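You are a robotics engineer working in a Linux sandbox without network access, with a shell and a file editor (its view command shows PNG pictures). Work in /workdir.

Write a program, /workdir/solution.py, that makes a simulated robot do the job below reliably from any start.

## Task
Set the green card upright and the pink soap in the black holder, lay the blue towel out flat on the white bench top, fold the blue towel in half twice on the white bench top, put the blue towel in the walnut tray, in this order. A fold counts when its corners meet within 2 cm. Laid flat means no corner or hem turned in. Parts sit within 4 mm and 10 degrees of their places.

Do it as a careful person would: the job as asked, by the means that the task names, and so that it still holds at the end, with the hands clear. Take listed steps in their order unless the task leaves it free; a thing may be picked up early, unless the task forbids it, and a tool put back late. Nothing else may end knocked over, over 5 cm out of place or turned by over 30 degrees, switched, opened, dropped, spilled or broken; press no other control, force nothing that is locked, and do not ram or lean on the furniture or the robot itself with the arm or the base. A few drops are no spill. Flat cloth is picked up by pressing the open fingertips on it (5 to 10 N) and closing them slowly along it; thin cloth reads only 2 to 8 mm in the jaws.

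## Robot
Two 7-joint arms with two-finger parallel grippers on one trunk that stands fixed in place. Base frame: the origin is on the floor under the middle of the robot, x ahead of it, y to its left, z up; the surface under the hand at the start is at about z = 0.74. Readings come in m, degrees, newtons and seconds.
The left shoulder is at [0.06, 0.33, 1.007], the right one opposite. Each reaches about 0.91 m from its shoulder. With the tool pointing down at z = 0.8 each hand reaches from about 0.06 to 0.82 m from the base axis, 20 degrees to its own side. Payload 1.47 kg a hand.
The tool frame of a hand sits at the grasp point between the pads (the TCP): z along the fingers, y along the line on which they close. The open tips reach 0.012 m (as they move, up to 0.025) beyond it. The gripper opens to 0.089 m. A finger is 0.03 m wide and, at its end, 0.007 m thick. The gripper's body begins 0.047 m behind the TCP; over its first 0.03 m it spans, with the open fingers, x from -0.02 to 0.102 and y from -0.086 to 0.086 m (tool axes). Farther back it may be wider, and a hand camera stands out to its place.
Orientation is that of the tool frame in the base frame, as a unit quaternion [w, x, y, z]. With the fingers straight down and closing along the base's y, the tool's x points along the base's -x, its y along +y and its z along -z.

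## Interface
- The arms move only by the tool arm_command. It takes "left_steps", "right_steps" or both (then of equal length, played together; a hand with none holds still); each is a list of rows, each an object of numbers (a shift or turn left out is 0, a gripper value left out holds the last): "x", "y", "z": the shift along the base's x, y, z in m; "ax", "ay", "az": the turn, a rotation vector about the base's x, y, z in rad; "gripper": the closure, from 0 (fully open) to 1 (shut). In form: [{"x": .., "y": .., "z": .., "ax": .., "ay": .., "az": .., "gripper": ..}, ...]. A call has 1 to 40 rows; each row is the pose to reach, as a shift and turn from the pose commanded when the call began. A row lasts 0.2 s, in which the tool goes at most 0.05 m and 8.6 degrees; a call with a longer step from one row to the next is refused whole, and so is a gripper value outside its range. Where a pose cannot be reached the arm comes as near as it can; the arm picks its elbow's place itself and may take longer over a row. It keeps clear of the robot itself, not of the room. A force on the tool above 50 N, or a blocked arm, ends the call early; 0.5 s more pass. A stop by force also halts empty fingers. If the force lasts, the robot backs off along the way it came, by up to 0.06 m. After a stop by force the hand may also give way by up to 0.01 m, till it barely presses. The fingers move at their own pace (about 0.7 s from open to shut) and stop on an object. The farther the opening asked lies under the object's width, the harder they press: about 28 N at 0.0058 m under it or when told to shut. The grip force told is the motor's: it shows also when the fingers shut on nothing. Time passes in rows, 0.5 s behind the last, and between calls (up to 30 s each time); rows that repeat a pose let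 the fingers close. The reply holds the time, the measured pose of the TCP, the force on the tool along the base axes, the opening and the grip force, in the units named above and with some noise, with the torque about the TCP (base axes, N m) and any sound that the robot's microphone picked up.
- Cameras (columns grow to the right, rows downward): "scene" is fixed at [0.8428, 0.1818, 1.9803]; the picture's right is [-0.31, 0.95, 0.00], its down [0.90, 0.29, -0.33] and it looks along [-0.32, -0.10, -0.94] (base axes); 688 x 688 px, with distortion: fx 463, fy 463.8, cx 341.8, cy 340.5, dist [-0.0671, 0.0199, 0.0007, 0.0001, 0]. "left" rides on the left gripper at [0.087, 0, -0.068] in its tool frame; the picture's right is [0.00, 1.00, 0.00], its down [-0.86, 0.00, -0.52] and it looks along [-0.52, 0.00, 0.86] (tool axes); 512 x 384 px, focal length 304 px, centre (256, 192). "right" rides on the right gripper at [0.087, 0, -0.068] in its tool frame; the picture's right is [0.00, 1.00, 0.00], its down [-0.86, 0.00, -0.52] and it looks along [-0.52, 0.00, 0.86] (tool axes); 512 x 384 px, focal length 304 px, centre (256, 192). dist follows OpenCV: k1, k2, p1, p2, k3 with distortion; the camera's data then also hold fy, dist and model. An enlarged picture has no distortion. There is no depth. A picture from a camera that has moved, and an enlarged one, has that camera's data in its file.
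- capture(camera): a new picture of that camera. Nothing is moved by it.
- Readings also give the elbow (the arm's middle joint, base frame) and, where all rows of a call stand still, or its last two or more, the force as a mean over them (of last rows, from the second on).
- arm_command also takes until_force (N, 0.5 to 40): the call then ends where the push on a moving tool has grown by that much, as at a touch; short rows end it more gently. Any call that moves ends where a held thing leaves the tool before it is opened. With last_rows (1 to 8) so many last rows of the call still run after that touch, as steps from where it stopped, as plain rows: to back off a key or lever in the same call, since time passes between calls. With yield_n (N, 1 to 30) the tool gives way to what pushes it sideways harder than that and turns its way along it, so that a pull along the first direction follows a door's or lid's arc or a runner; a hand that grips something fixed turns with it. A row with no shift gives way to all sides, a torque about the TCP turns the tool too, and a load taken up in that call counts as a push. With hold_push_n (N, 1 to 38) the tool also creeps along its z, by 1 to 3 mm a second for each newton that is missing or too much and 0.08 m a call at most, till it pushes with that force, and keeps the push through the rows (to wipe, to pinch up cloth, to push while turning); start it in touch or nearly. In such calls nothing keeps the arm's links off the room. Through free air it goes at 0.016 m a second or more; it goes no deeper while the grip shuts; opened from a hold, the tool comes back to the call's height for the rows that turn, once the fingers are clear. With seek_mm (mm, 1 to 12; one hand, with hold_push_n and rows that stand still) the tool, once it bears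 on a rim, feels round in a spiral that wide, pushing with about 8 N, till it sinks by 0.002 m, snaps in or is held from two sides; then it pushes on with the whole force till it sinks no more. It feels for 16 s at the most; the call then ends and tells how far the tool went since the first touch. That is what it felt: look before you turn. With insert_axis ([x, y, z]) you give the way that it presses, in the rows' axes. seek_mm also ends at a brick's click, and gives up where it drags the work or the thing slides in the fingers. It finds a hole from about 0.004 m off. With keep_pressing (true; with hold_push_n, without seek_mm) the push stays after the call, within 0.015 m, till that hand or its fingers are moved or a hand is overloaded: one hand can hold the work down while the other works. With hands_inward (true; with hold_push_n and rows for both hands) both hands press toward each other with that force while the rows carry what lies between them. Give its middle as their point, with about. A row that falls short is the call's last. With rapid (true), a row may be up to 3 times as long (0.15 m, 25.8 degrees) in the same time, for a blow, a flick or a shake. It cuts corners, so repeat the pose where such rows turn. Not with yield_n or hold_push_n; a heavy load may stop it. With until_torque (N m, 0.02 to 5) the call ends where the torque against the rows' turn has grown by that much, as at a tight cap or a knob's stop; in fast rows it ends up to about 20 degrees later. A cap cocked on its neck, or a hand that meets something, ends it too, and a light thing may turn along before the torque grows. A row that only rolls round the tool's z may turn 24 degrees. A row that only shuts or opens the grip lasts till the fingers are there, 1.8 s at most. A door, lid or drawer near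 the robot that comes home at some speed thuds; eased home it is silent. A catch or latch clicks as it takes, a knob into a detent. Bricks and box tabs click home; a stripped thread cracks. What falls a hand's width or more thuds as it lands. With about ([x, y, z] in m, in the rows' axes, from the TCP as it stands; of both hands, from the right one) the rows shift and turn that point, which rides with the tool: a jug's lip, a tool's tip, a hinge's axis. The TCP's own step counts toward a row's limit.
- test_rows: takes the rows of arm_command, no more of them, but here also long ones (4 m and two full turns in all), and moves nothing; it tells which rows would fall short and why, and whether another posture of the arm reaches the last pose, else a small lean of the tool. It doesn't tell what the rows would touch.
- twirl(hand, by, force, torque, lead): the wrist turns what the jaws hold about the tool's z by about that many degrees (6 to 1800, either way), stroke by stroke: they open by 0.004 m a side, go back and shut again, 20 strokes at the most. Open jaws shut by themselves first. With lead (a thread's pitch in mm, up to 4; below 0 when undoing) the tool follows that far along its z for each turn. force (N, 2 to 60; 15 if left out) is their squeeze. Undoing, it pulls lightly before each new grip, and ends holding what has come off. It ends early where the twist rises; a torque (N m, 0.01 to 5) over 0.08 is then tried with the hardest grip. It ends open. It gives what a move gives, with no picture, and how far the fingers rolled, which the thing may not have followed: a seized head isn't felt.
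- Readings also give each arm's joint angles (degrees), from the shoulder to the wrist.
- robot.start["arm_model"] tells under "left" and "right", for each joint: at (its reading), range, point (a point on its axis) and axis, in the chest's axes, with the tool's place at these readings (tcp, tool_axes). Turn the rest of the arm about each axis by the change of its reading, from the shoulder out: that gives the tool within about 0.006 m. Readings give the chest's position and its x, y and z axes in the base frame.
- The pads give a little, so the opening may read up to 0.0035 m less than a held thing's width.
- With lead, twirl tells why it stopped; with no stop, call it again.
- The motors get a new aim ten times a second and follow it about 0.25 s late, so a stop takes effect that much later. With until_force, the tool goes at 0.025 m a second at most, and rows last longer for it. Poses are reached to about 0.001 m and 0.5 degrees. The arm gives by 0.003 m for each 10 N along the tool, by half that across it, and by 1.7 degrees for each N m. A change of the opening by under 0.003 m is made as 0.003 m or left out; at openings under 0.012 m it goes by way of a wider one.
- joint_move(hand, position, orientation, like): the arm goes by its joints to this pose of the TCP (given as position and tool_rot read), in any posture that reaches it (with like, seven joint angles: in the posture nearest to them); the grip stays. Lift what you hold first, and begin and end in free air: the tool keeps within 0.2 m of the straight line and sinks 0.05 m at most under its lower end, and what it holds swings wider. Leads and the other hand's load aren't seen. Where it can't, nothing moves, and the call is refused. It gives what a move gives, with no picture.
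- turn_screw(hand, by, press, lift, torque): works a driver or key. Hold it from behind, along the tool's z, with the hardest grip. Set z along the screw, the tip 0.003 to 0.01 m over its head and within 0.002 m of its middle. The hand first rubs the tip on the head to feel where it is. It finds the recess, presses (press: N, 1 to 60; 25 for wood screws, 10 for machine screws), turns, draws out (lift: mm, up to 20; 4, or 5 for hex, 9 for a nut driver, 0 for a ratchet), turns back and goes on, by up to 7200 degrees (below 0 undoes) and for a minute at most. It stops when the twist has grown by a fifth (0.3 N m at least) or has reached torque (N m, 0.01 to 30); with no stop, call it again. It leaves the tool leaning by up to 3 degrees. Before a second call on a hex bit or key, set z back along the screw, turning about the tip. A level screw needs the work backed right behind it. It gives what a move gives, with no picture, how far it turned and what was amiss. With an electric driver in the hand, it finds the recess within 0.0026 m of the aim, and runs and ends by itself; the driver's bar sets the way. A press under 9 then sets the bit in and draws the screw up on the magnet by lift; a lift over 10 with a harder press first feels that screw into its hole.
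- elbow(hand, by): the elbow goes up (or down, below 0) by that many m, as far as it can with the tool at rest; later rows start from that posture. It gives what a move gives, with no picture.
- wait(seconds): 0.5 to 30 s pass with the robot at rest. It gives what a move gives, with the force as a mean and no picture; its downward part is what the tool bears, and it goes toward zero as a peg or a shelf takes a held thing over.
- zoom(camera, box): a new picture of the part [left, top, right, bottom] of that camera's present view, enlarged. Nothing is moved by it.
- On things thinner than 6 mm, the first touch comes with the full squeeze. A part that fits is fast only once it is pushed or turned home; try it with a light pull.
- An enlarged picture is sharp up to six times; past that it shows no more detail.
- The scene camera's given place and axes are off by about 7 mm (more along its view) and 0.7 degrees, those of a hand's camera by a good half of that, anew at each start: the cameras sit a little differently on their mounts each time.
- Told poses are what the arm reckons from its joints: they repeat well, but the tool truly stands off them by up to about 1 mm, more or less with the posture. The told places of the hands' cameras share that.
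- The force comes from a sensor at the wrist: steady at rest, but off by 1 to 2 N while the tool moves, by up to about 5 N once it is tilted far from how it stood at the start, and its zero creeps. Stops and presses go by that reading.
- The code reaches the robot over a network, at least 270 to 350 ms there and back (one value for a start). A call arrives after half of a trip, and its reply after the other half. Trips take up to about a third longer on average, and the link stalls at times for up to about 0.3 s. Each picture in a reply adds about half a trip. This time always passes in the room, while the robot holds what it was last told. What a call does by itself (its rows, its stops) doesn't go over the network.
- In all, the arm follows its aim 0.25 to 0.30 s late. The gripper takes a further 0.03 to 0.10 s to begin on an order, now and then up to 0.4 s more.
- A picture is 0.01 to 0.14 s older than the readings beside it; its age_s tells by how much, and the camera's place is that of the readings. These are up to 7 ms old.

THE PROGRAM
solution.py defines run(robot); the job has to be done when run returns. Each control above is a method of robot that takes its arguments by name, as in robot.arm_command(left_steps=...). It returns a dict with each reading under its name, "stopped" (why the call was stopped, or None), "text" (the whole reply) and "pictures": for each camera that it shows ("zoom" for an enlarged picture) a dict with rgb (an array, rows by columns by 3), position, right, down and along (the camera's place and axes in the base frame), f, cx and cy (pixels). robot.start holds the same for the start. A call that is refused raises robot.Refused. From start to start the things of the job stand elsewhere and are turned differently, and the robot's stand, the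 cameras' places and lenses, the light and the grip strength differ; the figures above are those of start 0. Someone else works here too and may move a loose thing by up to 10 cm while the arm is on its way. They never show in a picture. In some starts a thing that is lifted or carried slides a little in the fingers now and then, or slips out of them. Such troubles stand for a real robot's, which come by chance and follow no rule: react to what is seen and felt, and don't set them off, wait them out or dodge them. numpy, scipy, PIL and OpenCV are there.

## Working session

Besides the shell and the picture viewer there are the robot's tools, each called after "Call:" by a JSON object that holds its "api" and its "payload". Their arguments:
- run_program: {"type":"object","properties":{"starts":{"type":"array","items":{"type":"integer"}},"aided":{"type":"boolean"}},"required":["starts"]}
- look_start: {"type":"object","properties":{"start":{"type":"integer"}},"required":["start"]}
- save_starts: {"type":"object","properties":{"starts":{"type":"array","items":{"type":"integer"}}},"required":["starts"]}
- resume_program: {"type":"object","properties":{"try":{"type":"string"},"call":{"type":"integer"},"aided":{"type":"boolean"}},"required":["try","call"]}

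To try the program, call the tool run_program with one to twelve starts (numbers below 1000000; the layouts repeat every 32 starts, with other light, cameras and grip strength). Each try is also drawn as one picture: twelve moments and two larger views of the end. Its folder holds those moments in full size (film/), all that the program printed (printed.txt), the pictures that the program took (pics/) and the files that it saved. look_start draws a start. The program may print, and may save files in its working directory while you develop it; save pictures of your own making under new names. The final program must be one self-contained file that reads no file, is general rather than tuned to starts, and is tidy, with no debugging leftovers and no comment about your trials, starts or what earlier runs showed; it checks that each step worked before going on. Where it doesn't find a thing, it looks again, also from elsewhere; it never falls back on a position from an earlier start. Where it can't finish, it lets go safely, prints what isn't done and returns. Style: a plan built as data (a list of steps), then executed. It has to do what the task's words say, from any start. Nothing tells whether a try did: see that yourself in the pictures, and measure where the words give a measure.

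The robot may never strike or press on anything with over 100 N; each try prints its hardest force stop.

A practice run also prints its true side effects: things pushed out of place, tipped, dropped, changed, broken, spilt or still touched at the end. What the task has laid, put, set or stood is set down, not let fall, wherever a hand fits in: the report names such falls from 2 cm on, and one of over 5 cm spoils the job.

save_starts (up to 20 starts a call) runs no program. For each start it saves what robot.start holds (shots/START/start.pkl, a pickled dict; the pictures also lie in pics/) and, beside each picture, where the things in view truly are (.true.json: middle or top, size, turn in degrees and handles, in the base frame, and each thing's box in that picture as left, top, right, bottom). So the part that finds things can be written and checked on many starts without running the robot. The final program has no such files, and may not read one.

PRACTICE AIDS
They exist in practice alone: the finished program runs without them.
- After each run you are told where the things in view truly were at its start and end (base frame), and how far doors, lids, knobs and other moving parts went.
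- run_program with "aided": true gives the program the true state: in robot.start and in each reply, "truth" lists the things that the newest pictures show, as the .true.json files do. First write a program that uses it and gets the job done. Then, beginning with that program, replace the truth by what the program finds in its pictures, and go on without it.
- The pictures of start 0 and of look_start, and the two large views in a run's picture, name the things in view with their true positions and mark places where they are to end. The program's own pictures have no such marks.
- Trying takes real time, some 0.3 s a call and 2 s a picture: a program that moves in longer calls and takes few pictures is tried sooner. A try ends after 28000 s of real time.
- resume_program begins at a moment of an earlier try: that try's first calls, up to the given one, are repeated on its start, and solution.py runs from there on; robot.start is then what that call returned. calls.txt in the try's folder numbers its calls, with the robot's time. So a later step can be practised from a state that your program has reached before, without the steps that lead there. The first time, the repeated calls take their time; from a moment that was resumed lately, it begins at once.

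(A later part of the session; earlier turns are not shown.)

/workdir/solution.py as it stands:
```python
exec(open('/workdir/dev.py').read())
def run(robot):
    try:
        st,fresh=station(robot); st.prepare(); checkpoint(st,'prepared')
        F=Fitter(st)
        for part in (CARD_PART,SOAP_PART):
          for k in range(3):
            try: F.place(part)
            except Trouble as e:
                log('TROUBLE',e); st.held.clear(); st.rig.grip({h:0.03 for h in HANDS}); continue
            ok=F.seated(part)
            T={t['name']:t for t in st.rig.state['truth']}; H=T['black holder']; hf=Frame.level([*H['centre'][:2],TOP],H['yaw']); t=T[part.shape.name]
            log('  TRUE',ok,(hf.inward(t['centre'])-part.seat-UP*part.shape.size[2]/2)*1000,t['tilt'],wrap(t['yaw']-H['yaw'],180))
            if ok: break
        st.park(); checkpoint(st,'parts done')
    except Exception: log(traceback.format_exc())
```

```bash
cd /workdir && ls && wc -l src/*.py dev.py solution.py && cat src/a_base.py src/b_rig.py
```

```text
dev.py
ed.py
lay.py
mont.py
pics
runs
sheet.py
shots
solution.py
src
start0
t1.py
t10.py
t11.py
t2.py
t3.py
t4.py
t5.py
t6.py
t7.py
t8.py
t9.py
v
variant
  156 src/a_base.py
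  197 src/b_rig.py
  203 src/c_view.py
  184 src/d_shape.py
  170 src/f_station.py
  177 src/g_parts.py
  153 dev.py
   16 solution.py
 1256 total
import math
from copy import copy
from functools import cached_property
from itertools import product, takewhile

import cv2
import numpy as np
from scipy import ndimage, optimize
from scipy.spatial import KDTree
from scipy.spatial.transform import Rotation

HANDS = ("left", "right")
UP = np.array([0.0, 0.0, 1.0])
MAX_OPENING = 0.089
TIPS = 0.025
TOP = 0.74


# ---------------------------------------------------------------- geometry

def other(hand):
    return HANDS[1 - HANDS.index(hand)]


def unit(v):
    v = np.asarray(v, float)
    return v / max(np.linalg.norm(v), 1e-12)


def wrap(angle, period=360.0):
    return (angle + period / 2) % period - period / 2


def direction(angle):
    return np.array([math.cos(math.radians(angle)), math.sin(math.radians(angle))])


def angle_of(v):
    return math.degrees(math.atan2(v[1], v[0]))


def across(v):
    return np.array([-v[1], v[0]])


def at_height(xy, z):
    return np.array([xy[0], xy[1], z], float)


def turn(vector):
    return cv2.Rodrigues(np.asarray(vector, float))[0]


def turn_vector(matrix):
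    return Rotation.from_matrix(matrix).as_rotvec()


def tool_axes(heading, lean=(0.0, 0.0)):
    """Fingers down with the camera side towards `heading`, then the tips swung along `lean` (degrees)."""
    x = at_height(direction(heading), 0.0)
    upright = np.column_stack([x, np.cross(-UP, x), -UP])
    return turn(np.radians([lean[1], -lean[0], 0.0])) @ upright


def tip_reach(opening):
    """How far the fingertips stand beyond the tool point."""
    return TIPS - 0.013 * (opening / MAX_OPENING) ** 2


def least_lean(distance, rise):
    """Degrees of outward lean needed for fingertips that far from a shoulder; 90 where they are out of reach."""
    leans = np.arange(0.0, 62.0)
    sin, cos = np.sin(np.radians(leans)), np.cos(np.radians(leans))
    wrist = np.hypot(np.asarray(distance)[..., None] - 0.272 * sin - 0.076 * cos,
                     np.asarray(rise)[..., None] + 0.272 * cos - 0.076 * sin)
    return np.where(wrist < 0.625, leans, 90.0).min(-1)


def box_corners(box):
    return np.array(list(product(*np.transpose(box))))


class Frame:
    """A place with three axes."""

    def __init__(self, origin, axes):
        self.origin, self.axes = np.array(origin, float), np.array(axes, float)

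    @classmethod
    def level(cls, origin, yaw):
        return cls(origin, turn(UP * math.radians(yaw)))

    @property
    def yaw(self):
        return angle_of(self.axes[:, 0])

    @property
    def tilt(self):
        return math.degrees(math.acos(min(1.0, abs(self.axes[2, 2]))))

    def outward(self, points):
        return np.asarray(points, float) @ self.axes.T + self.origin

    def inward(self, points):
        return (np.asarray(points, float) - self.origin) @ self.axes

    def inverse(self):
        return Frame(self.inward(np.zeros(3)), self.axes.T)

    def __matmul__(self, other):
        return Frame(self.outward(other.origin), self.axes @ other.axes)


class Chain:
    """Kinematics of one arm."""

    def __init__(self, model, chest, chest_axes):
        frame = np.array(chest_axes, float).T
        self.zero = np.radians(model["at"])
        self.limits = np.radians(model["range"])
        self.points = np.array(model["point"]) @ frame.T + chest
        self.axes = np.array([unit(frame @ a) for a in model["axis"]])
        self.tcp = frame @ model["tcp"] + chest
        self.tool = Rotation.from_matrix(frame @ np.array(model["tool_axes"]).T).as_matrix()
        self.shoulder = self.points[0]
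        self.spin = np.sign(self.axes[0][2])

    def forward(self, q):
        rot, shift = np.eye(3), np.zeros(3)
        points, axes = np.empty((7, 3)), np.empty((7, 3))
        for i in range(7):
            points[i], axes[i] = rot @ self.points[i] + shift, rot @ self.axes[i]
            step = turn(axes[i] * (q[i] - self.zero[i]))
            rot, shift = step @ rot, step @ (shift - points[i]) + points[i]
        return rot @ self.tcp + shift, rot @ self.tool, points, axes

    def azimuth(self, position):
        return angle_of(np.asarray(position)[:2] - self.shoulder[:2])

    def solve(self, position, axes, seed=None):
        """Elbow-up joint angles for a pose, or None."""
        if seed is None:
            azimuth = self.azimuth(position)
            roll = self.spin * wrap(azimuth - angle_of(axes[:, 0]))
            seed = np.radians([self.spin * azimuth, 20.0, 0.0, 100.0, 0.0, 80.0, roll])
        q = np.array(seed, float)
        for _ in range(40):
            tcp, tool, points, joint_axes = self.forward(q)
            error = np.r_[position - tcp, 0.3 * cv2.Rodrigues(axes @ tool.T)[0].ravel(), -0.02 * q[2]]
            if np.linalg.norm(error[:6]) < 3e-4 and abs(q[2]) < 0.02:
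                return q
            jacobian = np.vstack([np.cross(joint_axes, tcp - points).T, 0.3 * joint_axes.T, 0.02 * np.eye(7)[2]])
            step = np.linalg.solve(jacobian.T @ jacobian + 1e-5 * np.eye(7), jacobian.T @ error)
            q = np.clip(q + step * min(1.0, 0.4 / np.abs(step).max()), self.limits[:, 0] + 0.05, self.limits[:, 1] - 0.05)
            q[3] = max(q[3], math.radians(32.0))
        return None


# ---------------------------------------------------------------- the robot

class Trouble(Exception):
    """A step did not go as planned."""


class Pose:
    """A hand's place: where its shut fingertips are, the heading of its camera side, the fingers' lean, the opening."""

    def __init__(self, position, heading, lean=(0.0, 0.0), opening=None):
        self.position = np.array(position, float)
        self.heading = float(heading)
        self.lean = np.array(lean, float)
        self.opening = opening

    @classmethod
    def of(cls, tool):
        fingers = tool.axes[:, 2]
        lean = unit(fingers[:2]) * math.degrees(math.atan2(np.linalg.norm(fingers[:2]), -fingers[2]))
        upright = turn(np.radians([-lean[1], lean[0], 0.0])) @ tool.axes
        return cls(tool.origin + TIPS * fingers, angle_of(upright[:, 0]), lean)

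    @cached_property
    def axes(self):
        return tool_axes(self.heading, self.lean)

    @property
    def tcp(self):
        return self.position - TIPS * self.axes[:, 2]

    @property
    def tool(self):
        return Frame(self.tcp, self.axes)

    def but(self, shift=(0.0, 0.0, 0.0), z=None, **changes):
        fields = dict(position=self.position, heading=self.heading, lean=self.lean, opening=None)
        fields.update(changes)
        pose = Pose(**fields)
        pose.position += shift
        if z is not None:
            pose.position[2] = z
        return pose

    def clearance(self, points, opening):
        """The least distance from the hand, with its camera, to these points."""
        if not len(points):
            return 1.0
        local, half = self.tool.inward(points), opening / 2
        local[:, 1] = np.abs(local[:, 1])
        parts = np.array([[(-0.016, 0.0, -0.03), (0.016, half + 0.012, tip_reach(opening))],
                          [(-0.02, 0.0, -0.2), (0.02, half + 0.042, -0.022)],
                          [(-0.04, 0.0, -0.2), (0.105, 0.045, -0.047)]])
        outside = np.maximum(parts[:, :1] - local, local - parts[:, 1:])
        return float((np.linalg.norm(np.maximum(outside, 0), axis=2) + np.minimum(outside.max(2), 0)).min())


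class Rig:
    """The robot's calls, with its newest readings."""

    def __init__(self, robot):
        self.robot = robot
        self.state = dict(robot.start)
        chest = np.array(self.state["chest position"], float)
        self.chain = {h: Chain(robot.start["arm_model"][h], chest, self.state["chest axes"]) for h in HANDS}

    def call(self, control, **arguments):
        reply = getattr(self.robot, control)(**arguments)
        self.state.update(reply)
        return reply

    def tool(self, hand):
        w, x, y, z = self.state[hand + "_tool_rot"]
        return Frame(self.state[hand + "_position"], Rotation.from_quat([x, y, z, w]).as_matrix())

    def pose(self, hand):
        return Pose.of(self.tool(hand))

    def position(self, hand):
        return self.pose(hand).position

    def opening(self, hand):
        return self.state[hand + "_opening"]

    def force(self, hand):
        return np.array(self.state[hand + "_ft_force"], float)

    def joints(self, hand):
        return np.array(self.state[hand + "_joint angles"], float)

    def roll(self, hand, pose):
        """The wrist's turn away from its middle."""
        return wrap(pose.heading - self.chain[hand].azimuth(pose.position))

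    def lean(self, hand, position):
        """The least lean of the fingers, away from the shoulder, with which the arm reaches a point."""
        offset = np.asarray(position) - self.chain[hand].shoulder
        return unit(offset[:2]) * float(least_lean(np.linalg.norm(offset[:2]), offset[2]))

    def leaning(self, hand, pose):
        """The pose with its lean raised, where the arm would not reach it otherwise."""
        needed = self.lean(hand, pose.position)
        missing = max(0.0, np.linalg.norm(needed) - pose.lean @ unit(needed))
        return pose.but(lean=pose.lean + missing * unit(needed), opening=pose.opening)

    def between(self, hand, a, b, share):
        """The pose part way from a to b, with the wrist turning the way that its range allows."""
        chain = self.chain[hand]
        sweep = wrap(chain.azimuth(b.position) - chain.azimuth(a.position)) + self.roll(hand, b) - self.roll(hand, a)
        return Pose(a.position + share * (b.position - a.position), a.heading + share * sweep,
                    a.lean + share * (b.lean - a.lean), b.opening)

    def sample(self, paths, speed):
        """Poses one row apart along the hands' paths."""
        last = {h: self.pose(h) for h in paths}
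        rows = {h: [] for h in paths}
        for leg in range(max(len(p) for p in paths.values())):
            goals = {h: p[min(leg, len(p) - 1)] for h, p in paths.items()}
            count = 1
            for h, goal in goals.items():
                half = self.between(h, last[h], goal, 0.5)
                spin = 2 * math.hypot(half.heading - last[h].heading, np.linalg.norm(half.lean - last[h].lean))
                shift = np.linalg.norm(goal.position - last[h].position) + TIPS * math.radians(spin) * 0.5
                count = max(count, math.ceil(shift / min(0.2 * speed, 0.045)), math.ceil(spin / 7.5))
            for h, goal in goals.items():
                rows[h] += [self.between(h, last[h], goal, (i + 1) / count) for i in range(count)]
            last = goals
        return rows

    @staticmethod
    def row(pose, tool):
        values = np.r_[pose.tcp - tool.origin, turn_vector(pose.axes @ tool.axes.T)]
        row = dict(zip(("x", "y", "z", "ax", "ay", "az"), values.tolist()))
        if pose.opening is not None:
            row["gripper"] = float(np.clip(1.0 - pose.opening / MAX_OPENING, 0.0, 1.0))
        return row

    def miss(self, hand, pose):
        """How far the hand is from a pose, in rows."""
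        tool = self.tool(hand)
        spin = np.degrees(np.linalg.norm(turn_vector(pose.axes @ tool.axes.T)))
        return max(np.linalg.norm(pose.tcp - tool.origin) / 0.05, spin / 8.6)

    def play(self, rows, **options):
        """Sends poses as rows, in as few calls as may be. Returns why the arms stopped, or None."""
        rows = {h: list(poses) for h, poses in rows.items()}
        while all(rows.values()):
            gap = max(self.miss(h, poses[0]) for h, poses in rows.items())
            if gap > 1.8:
                return "an arm fell short"
            steps = {}
            for h, poses in rows.items():
                if gap > 0.98:
                    poses.insert(0, self.between(h, self.pose(h), poses[0], 0.5))
                tool = self.tool(h)
                near = takewhile(lambda p: np.linalg.norm(turn_vector(p.axes @ tool.axes.T)) < 2.8, poses[:40])
                steps[h] = [self.row(pose, tool) for pose in near]
            count = min(len(s) for s in steps.values())
            reply = self.call("arm_command", **{h + "_steps": s[:count] for h, s in steps.items()}, **options)
            if reply["stopped"]:
                return reply["stopped"]
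            rows = {h: poses[count:] for h, poses in rows.items()}
        return None

    def move(self, paths, speed=0.235, **options):
        return self.play(self.sample(paths, speed), **options)

    def go(self, paths, speed=0.235):
        """A move that has to arrive."""
        stopped = self.move(paths, speed)
        if stopped or any(self.miss(h, path[-1]) > 0.4 for h, path in paths.items()):
            raise Trouble(stopped or "an arm fell short")

    def route(self, hand, goal, height):
        """Up to a safe height, over, and down to the goal."""
        start = self.pose(hand)
        if np.linalg.norm((goal.position - start.position)[:2]) < 0.012 and abs(wrap(goal.heading - start.heading)) < 6:
            return [goal] * 3
        return [self.leaning(hand, start.but(z=max(height, start.position[2]))),
                self.leaning(hand, goal.but(z=max(height, goal.position[2]), opening=goal.opening)), goal]

    def travel(self, goals, height=TOP + 0.13):
        self.go({h: self.route(h, goal, height) for h, goal in goals.items()})

    def grip(self, openings):
        self.play({h: [self.pose(h).but(opening=opening)] for h, opening in openings.items()})

    def unwind(self, hand, pose):
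        """Goes to a pose by the joints, ending with the elbow up."""
        joints = self.chain[hand].solve(pose.tcp, pose.axes)
        x, y, z, w = Rotation.from_matrix(pose.axes).as_quat().tolist()
        try:
            self.call("joint_move", hand=hand, position=pose.tcp.tolist(), orientation=[w, x, y, z],
                      like=np.degrees(joints).tolist())
        except self.robot.Refused:
            self.move({hand: [pose]})
```

```bash
cd /workdir && cat src/c_view.py src/d_shape.py
```

```text
# ---------------------------------------------------------------- pictures

class View:
    """A picture with its camera."""

    def __init__(self, picture):
        self.rgb = np.ascontiguousarray(picture["rgb"])
        self.position = np.array(picture["position"], float)
        told = np.column_stack([picture["right"], picture["down"], picture["along"]])
        self.axes = Rotation.from_matrix(told).as_matrix()
        self.focal = np.array([picture["f"], picture.get("fy", picture["f"])], float)
        self.centre = np.array([picture["cx"], picture["cy"]], float) - 0.5
        self.dist = np.array(picture["dist"], float) if "dist" in picture else None
        self.size = np.array(self.rgb.shape[1::-1])
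        self.clear = np.ones(self.rgb.shape[:2], np.uint8)
        self.cast = np.ones(3)

    def hide(self, points):
        """Marks the part of the picture that a convex solid covers."""
        hull = cv2.convexHull(np.round(np.clip(self.project(points), -1e4, 1e4)).astype(np.int32))
        cv2.fillConvexPoly(self.clear, hull, 0)

    @cached_property
    def colour(self):
        """The picture smoothed and freed of its colour cast."""
        return (cv2.GaussianBlur(self.rgb.astype(np.float32), (0, 0), 0.8) + 4.0) / self.cast.astype(np.float32)

    @cached_property
    def red(self):
        return np.log(self.colour[..., 0] / self.colour[..., 1])

    @cached_property
    def blue(self):
        return np.log(self.colour[..., 2] / self.colour[..., 1])

    @cached_property
    def shade(self):
        """Brightness as a share of the brightness round about."""
        bright = self.colour.max(-1)
        step = max(1, round(0.006 * self.focal[0] * abs(self.axes[2, 2]) / (self.position[2] - TOP)))
        coarse = cv2.resize(bright, tuple((self.size // step).tolist()), interpolation=cv2.INTER_AREA)
        around = ndimage.gaussian_filter(ndimage.grey_closing(coarse, 25, mode="nearest"), 3, mode="nearest")
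        return bright / cv2.resize(around, tuple(self.size.tolist()))

    def read(self, image, points):
        pixels = self.project(points)
        return ndimage.map_coordinates(image, [pixels[..., 1], pixels[..., 0]], output=np.float32, order=1)

    def project(self, points):
        local = (np.asarray(points, float) - self.position) @ self.axes
        flat = local[..., :2] / np.maximum(local[..., 2:], 1e-4)
        if self.dist is not None:
            k1, k2, p1, p2, k3 = self.dist
            x, y = flat[..., 0], flat[..., 1]
            r2 = np.minimum(x * x + y * y, 1.5)
            radial = 1 + r2 * (k1 + r2 * (k2 + r2 * k3))
            flat = np.stack([x * radial + 2 * p1 * x * y + p2 * (r2 + 2 * x * x),
                             y * radial + p1 * (r2 + 2 * y * y) + 2 * p2 * x * y], -1)
        return flat * self.focal + self.centre

    def rays(self, pixels):
        flat = (np.asarray(pixels, float) - self.centre) / self.focal
        if self.dist is not None:
            flat = cv2.undistortPoints(flat.reshape(-1, 1, 2), np.eye(3), self.dist).reshape(flat.shape)
        return np.concatenate([flat, np.ones_like(flat[..., :1])], -1) @ self.axes.T

    def onto(self, pixels, z):
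        """Where the rays of these pixels meet the level z."""
        rays = self.rays(pixels)
        return self.position + rays * ((z - self.position[2]) / rays[..., 2:])

    def inside(self, pixels, margin=0):
        return np.all((pixels >= margin) & (pixels <= self.size - 1 - margin), -1)


class Grid:
    """A level raster: columns run along x and rows along y."""

    def __init__(self, low, high, cell):
        self.low, self.cell = np.array(low, float), cell
        self.shape = tuple(np.ceil((np.array(high) - self.low) / cell).astype(int)[::-1])

    def place(self, cells):
        return self.low + np.asarray(cells, float) * self.cell

    def index(self, xy):
        return (np.asarray(xy, float)[..., :2] - self.low) / self.cell

    def places(self, mask):
        return self.place(np.argwhere(mask)[:, ::-1])

    def read(self, image, xy, order=1, outside=0.0):
        cells = self.index(xy)
        return ndimage.map_coordinates(image, [np.atleast_1d(cells[..., 1]), np.atleast_1d(cells[..., 0])],
                                       output=np.float32, order=order, cval=outside)

    def from_above(self, view, z, image=None):
        """The picture laid onto the level z, and where it has pixels."""
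        rows, columns = np.mgrid[:self.shape[0], :self.shape[1]]
        points = np.dstack([self.place(np.dstack([columns, rows])), np.full(self.shape, z)])
        pixels = view.project(points).astype(np.float32)
        laid = cv2.remap(view.rgb if image is None else image, pixels[..., 0], pixels[..., 1], cv2.INTER_LINEAR)
        return laid, view.inside(pixels)


class Bench:
    """The bench top's rectangle."""

    SIZE = np.array([0.69, 1.39])

    def __init__(self, view):
        grid = Grid((-0.1, -1.5), (1.4, 1.5), 0.005)
        laid, seen = grid.from_above(view, TOP)
        light = laid.mean(-1) / np.percentile(laid[seen], 85)
        seen = ndimage.binary_erosion(seen, iterations=5)
        depth, length = np.round(self.SIZE / grid.cell).astype(int)
        rises = [np.clip(4 * ndimage.gaussian_filter(light, 1.6, order=order), -0.2, 0.2) * seen
                 for order in ((0, 1), (1, 0))]
        sides, ends = np.cumsum(rises[0], 0), np.cumsum(rises[1], 1)
        sides, ends = sides[length:] - sides[:-length], ends[:, depth:] - ends[:, :-depth]
        score = sides[:, :-depth] - 0.3 * sides[:, depth:] + ends[:-length] - ends[length:]
        self.low = grid.place(np.unravel_index(np.argmax(score), score.shape)[::-1])

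    @property
    def high(self):
        return self.low + self.SIZE

    def margin(self, points):
        """How far inside the edge these points lie."""
        xy = np.asarray(points)[..., :2]
        return np.minimum(xy - self.low, self.high - xy).min(-1)


class Eyes:
    """The three cameras, with what has been learnt of their colour casts and mounts."""

    FINGERTIPS = np.array([[0.0124, -0.0506, 0.012], [0.0124, 0.0506, 0.012]])

    def __init__(self, rig, pictures):
        self.rig = rig
        self.whole = {camera: View(picture) for camera, picture in pictures.items()}
        self.mount = {h: rig.tool(h).inverse() @ Frame(self.whole[h].position, self.whole[h].axes) for h in HANDS}
        self.cast = {camera: np.ones(3) for camera in pictures}
        self.offset = {camera: np.zeros(3) for camera in pictures}

    def correct(self, camera, view):
        view.cast = self.cast[camera]
        if camera == "scene":
            view.position = view.position + self.offset[camera]
            return view
        tool, opening = self.rig.tool(camera), self.rig.opening(camera)
        view.position = view.position + tool.axes @ self.offset[camera]
        for side in (-1, 1):
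            inner, tip = side * (opening / 2 - 0.001), tip_reach(opening) + 0.001
            end = box_corners([(-0.017, inner, -0.035), (0.017, inner + side * 0.011, tip)])
            knuckle = box_corners([(-0.02, inner, -0.045), (0.02, inner + side * 0.035, -0.028)])
            view.hide(tool.outward(np.vstack([end, knuckle])))
        return view

    def look(self, camera, points=None):
        """A new picture, enlarged to the part that holds these points."""
        if points is None:
            return self.correct(camera, View(self.rig.call("capture", camera=camera)["pictures"][camera]))
        whole = copy(self.whole[camera])
        if camera in HANDS:
            frame = self.rig.tool(camera) @ self.mount[camera]
            whole.position, whole.axes = frame.origin, frame.axes
        pixels = np.clip(whole.project(points), 0, whole.size)
        size = whole.size * np.clip(np.max(np.ptp(pixels, axis=0) / whole.size), 1 / 6, 1.0)
        low = np.clip((pixels.min(0) + pixels.max(0) - size) / 2, 0, whole.size - size)
        reply = self.rig.call("zoom", camera=camera, box=np.round(np.r_[low, low + size]).astype(int).tolist())
        return self.correct(camera, View(reply["pictures"]["zoom"]))

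    def balance(self, camera, view, points):
        """Takes the colour seen at these points for white."""
        pixels = np.round(view.project(points)).astype(int)
        columns, rows = pixels[view.inside(pixels)].T
        white = np.median(view.rgb[rows, columns], axis=0) + 4.0
        self.cast[camera] = white / white[1]

    def gauge(self, hand, view):
        """Finds the camera's true place on the hand from the open fingertips, seen against the bare bench."""
        tool, rays = self.rig.tool(hand), []
        for tip in self.FINGERTIPS:
            low = np.round(view.project(tool.outward(tip))).astype(int) - [45, 35]
            part = view.rgb[low[1]:low[1] + 70, low[0]:low[0] + 90].max(-1).astype(np.float32)
            part = cv2.resize(part, None, fx=4, fy=4, interpolation=cv2.INTER_LINEAR)
            labels = ndimage.label(part < (np.percentile(part, 2) + np.median(part)) / 2)[0]
            dark = labels == np.argmax(np.bincount(labels[-1, 60:-60], minlength=2)[1:]) + 1
            top = np.argmax(dark.sum(1) > 24)
            if not 8 < top < 260 or not 40 < dark[top + 7].sum() < 120:
                return False
            pixel = np.array([np.argwhere(dark[top + 2:top + 8])[:, 1].mean() + 0.5, top]) / 4 - 0.5 + low
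            rays.append(unit(view.rays(pixel) @ tool.axes))
        normals = np.array([np.eye(3) - np.outer(ray, ray) for ray in rays])
        gaps = np.einsum("nij,nj->ni", normals, self.FINGERTIPS - tool.inward(view.position))
        offset = np.linalg.solve(normals.sum(0), gaps.sum(0))
        if np.linalg.norm(offset) > 0.025 or np.abs(normals @ offset - gaps).max() > 0.0015:
            return False
        self.offset[hand] = self.offset[hand] + offset
        return True


# ---------------------------------------------------------------- rigid things

def pinkness(view):
    hue = np.clip(np.minimum(view.red / 0.3, (view.blue + 0.07) / 0.12), 0.0, 1.0) * (view.red < 0.7)
    return hue * np.clip(view.shade / 0.45, 0.0, 1.0) ** 2


def greenness(view):
    return np.clip(np.minimum(0.05 - view.red, -view.blue) / 0.28, 0.0, 1.0)


def blueness(view):
    return np.clip(np.minimum((view.blue - view.red) / 0.66, view.blue / 0.25), 0.0, 1.0)


def darkness(view):
    return np.clip(1.3 * (1.0 - view.shade), 0.0, None)


def brownness(view):
    return np.clip((view.red - view.blue) / 0.28, 0.0, 1.0)


def ray_hits(eye, points, box):
    spans = (box[:, None] - eye) / (points - eye + 1e-12)
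    return spans.min(0).max(1) < spans.max(0).min(1)


class Shape:
    """A rigid thing as a set of boxes, with the colour that sets it off."""

    LEVEL = (0.05, 0.05, 1e-5, 1e-5, 1e-5, 1.0)
    REACHES = (0.016, 0.012, 0.008, 0.004, 0.003, 0.002, 0.002)

    def __init__(self, name, boxes, colour, rounding=0.0, period=180, enough=0.5):
        self.name, self.colour = name, colour
        self.rounding, self.period, self.enough = rounding, period, enough
        self.boxes = np.array(boxes, float)
        self.bounds = np.array([self.boxes[:, 0].min(0), self.boxes[:, 1].max(0)])
        self.size = self.bounds[1] - self.bounds[0]
        self.edges = [self.box_edges(box + [[rounding], [-rounding]]) for box in self.boxes]

    def corners(self, frame, margin=0.0):
        return frame.outward(box_corners(self.bounds + [[-margin, -margin, 0.0], [margin, margin, 0.0]]))

    def points(self, frame):
        return frame.outward(np.vstack([edges[0] for edges in self.edges]))

    def box_edges(self, box):
        """Points along a box's edges, each with the normals of the two faces that meet there."""
        rows = []
        for axis, i, j in product(range(3), (0, 1), (0, 1)):
            first, second = (axis + 1) % 3, (axis + 2) % 3
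            count = max(3, int(40 * (box[1, axis] - box[0, axis]) / self.size.max()))
            for along in np.linspace(box[0, axis], box[1, axis], count + 2)[1:-1]:
                row = np.zeros((3, 3))
                row[0, [axis, first, second]] = along, box[i, first], box[j, second]
                row[1, first], row[2, second] = 2 * i - 1, 2 * j - 1
                rows.append(row)
        return np.array(rows).transpose(1, 0, 2)

    def outline(self, view, frame):
        """Points of the outline as the camera sees it, and their outward normals, in the thing's own axes."""
        eye = frame.inward(view.position)
        found = []
        for index, (points, first, second) in enumerate(self.edges):
            a, b = np.sum((points - eye) * first, 1), np.sum((points - eye) * second, 1)
            normals = first * np.abs(b)[:, None] + second * np.abs(a)[:, None]
            normals /= np.linalg.norm(normals, axis=1, keepdims=True) + 1e-12
            points = points + self.rounding * normals
            keep = a * b < 0
            for other in np.delete(self.boxes, index, 0):
                keep &= ~ray_hits(eye, points + 0.0005 * normals, other)
            found.append(np.hstack([points, normals])[keep])
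        return np.hsplit(np.vstack(found), 2)

    def fit(self, view, frame, image, freedom=LEVEL):
        """Draws the outline onto the picture's edges. Returns the frame and the share of the outline that lies on them."""
        pixel = np.linalg.norm(frame.origin - view.position) / view.focal[0]
        moved, share = np.zeros(6), 0.0
        for reach in self.REACHES:
            points, normals = self.outline(view, frame)
            count = max(4, int(2 * reach / pixel))
            offsets = np.arange(-count - 2, count + 3) * pixel / 2
            lines = frame.outward(points[:, None] + offsets[:, None] * normals[:, None])
            profile, seen = view.read(image, lines), view.read(view.clear, lines) > 0.99
            fall = (profile[:, :-4] - profile[:, 4:]) * (seen[:, :-4] & seen[:, 4:])
            offsets, rows = offsets[2:-2], np.arange(len(points))
            best = offsets[np.argmax(fall * (1 - 0.4 * np.abs(offsets) / offsets[-1]), 1)]
            peak = np.maximum(fall, 0) ** 2 * (np.abs(offsets - best[:, None]) < 1.6 * pixel) + 1e-12
            gaps = peak @ offsets / peak.sum(1)
            strength = np.clip((fall[rows, np.searchsorted(offsets, best)] - 0.06) / 0.12, 0.0, 1.0)
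            if strength.sum() < 8:
                return frame, 0.0
            slopes = np.hstack([normals, np.cross(points, normals)])
            step, stiffness = np.zeros(6), (0.001 / np.array(freedom)) ** 2
            for scale in (reach, reach / 3, max(reach / 6, pixel)):
                weights = strength / (1 + ((gaps - slopes @ step) / scale) ** 2)
                step = np.linalg.solve(slopes.T * weights @ slopes + np.diag(stiffness),
                                       slopes.T @ (weights * gaps) - stiffness * moved)
            frame, moved = frame @ Frame(step[:3], turn(step[3:])), moved + step
            on_edge = strength * (np.abs(gaps - slopes @ step) < max(0.001, 1.2 * pixel))
            share = on_edge.sum() / max(seen[:, count + 2].sum(), 0.35 * len(points))
        return frame, share

    def likeness(self, view, frame, colour):
        """How well the picture's colours suit the thing in that place, up to 1."""
        points = frame.outward(np.random.default_rng(0).uniform(*self.bounds, (200, 3)))
        seen = view.read(view.clear, points) > 0.99
        return min(1.0, view.read(colour, points)[seen].sum() / max(seen.sum(), 60) / 0.4)

    def guesses(self, view, colour, z, bench):
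        """Frames on the picture's patches that have about this thing's colour and size."""
        labels = cv2.connectedComponents(cv2.dilate(((colour > 0.5) * view.clear).astype(np.uint8), None))[1]
        for label, part in enumerate(ndimage.find_objects(labels), 1):
            pixels = np.argwhere(labels[part] == label)[:, ::-1] + [part[1].start, part[0].start]
            if len(pixels) < 30:
                continue
            places = view.onto(pixels, z + self.bounds[:, 2].mean())[:, :2]
            places = places[(bench.margin(places) > 0.008) & (view.rays(pixels)[:, 2] < 0)]
            if len(places) < 30:
                continue
            middle, sides, angle = cv2.minAreaRect(places.astype(np.float32))
            if 0.5 < max(sides) / self.size.max() < 1.9:
                yield from (Frame.level(at_height(middle, z), angle + yaw) for yaw in (0, 90))

    def find(self, view, z, bench, last=None):
        """The thing's frame where it shows in the picture, standing on the level z, or None."""
        colour = self.colour(view)
        guesses = [Frame.level(at_height(last.origin, z), last.yaw)] if last else []
        best, best_share = None, self.enough
        for guess in guesses + list(self.guesses(view, colour, z, bench)):
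            frame, share = self.fit(view, guess, colour)
            share *= self.likeness(view, frame, colour)
            if share > best_share and bench.margin(frame.origin) > 0.02:
                best, best_share = frame, share
        return best


class Holder(Shape):
    """A dark plate with a slot between two bars, and a pale recess with a rim."""

    SLOT = np.array([0.0, 0.0322, 0.016])
    RECESS = np.array([0.0, -0.018, 0.016])
    REACHES = (0.008, 0.006, 0.004, 0.003, 0.002, 0.002)

    def pattern(self, xy):
        """1 where the holder is dark from above, 0 in the recess and around it."""
        plate, recess = np.abs(xy) < self.size[:2] / 2, np.abs(xy - self.RECESS[:2]) < [0.028, 0.018]
        return (plate.all(-1) & ~recess.all(-1)).astype(np.float32)

    def likeness(self, view, frame, colour):
        xy = np.array(list(product(np.arange(-0.064, 0.066, 0.004), np.arange(-0.058, 0.06, 0.004))))
        points = frame.outward(np.insert(xy, 2, 0.018, axis=1))
        seen = view.read(view.clear, points) > 0.99
        if seen.mean() < 0.3:
            return 0.0
        return min(1.0, np.corrcoef(self.pattern(xy[seen]), view.read(colour, points[seen]))[0, 1] / 0.75) ** 3

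    def guesses(self, view, colour, z, bench):
        grid = Grid(bench.low - 0.05, bench.high + 0.05, 0.003)
        laid, seen = grid.from_above(view, z + 0.018, np.where(view.clear, colour, np.float32(0.5)))
        laid = np.where(seen & (bench.margin(grid.places(seen | True)) > 0).reshape(grid.shape), laid, 0.2)
        square = np.dstack(np.meshgrid(*[np.arange(-23, 24) * grid.cell] * 2))
        peaks = []
        for yaw in range(0, 360, 10):
            template = self.pattern(square @ turn(UP * math.radians(yaw))[:2, :2])
            match = cv2.matchTemplate(laid.astype(np.float32), template, cv2.TM_CCOEFF)
            match *= np.maximum(cv2.matchTemplate(laid.astype(np.float32), template, cv2.TM_CCOEFF_NORMED), 0)
            _, score, _, cell = cv2.minMaxLoc(match)
            peaks.append((score, yaw, cell))
        return [Frame.level(at_height(grid.place(np.add(cell, 23)), z), yaw) for _, yaw, cell in sorted(peaks)[-4:]]


HOLDER = Holder("black holder", [[(-0.052, -0.046, 0.0), (0.052, 0.046, 0.016)],
                                 [(-0.052, 0.0184, 0.0), (0.052, 0.046, 0.03)],
                                 [(-0.033, -0.041, 0.016), (0.033, 0.005, 0.022)]], darkness, period=360, enough=0.3)
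CARD = Shape("green card", [[(-0.045, -0.001, 0.0), (0.045, 0.001, 0.07)]], greenness)
SLOTTED_CARD = Shape("green card", [[(-0.045, -0.001, 0.014), (0.045, 0.001, 0.07)]], greenness)
SUNK_SOAP = Shape("pink soap", [[(-0.0275, -0.0175, 0.002), (0.0275, 0.0175, 0.019)]], pinkness, rounding=0.003)
SOAP = Shape("pink soap", [[(-0.0275, -0.0175, 0.0), (0.0275, 0.0175, 0.019)]], pinkness, rounding=0.003)
TRAY = Shape("walnut tray", [[(-0.155, -0.1125, 0.0), (0.155, 0.1125, 0.024)]], brownness, enough=0.3)
```

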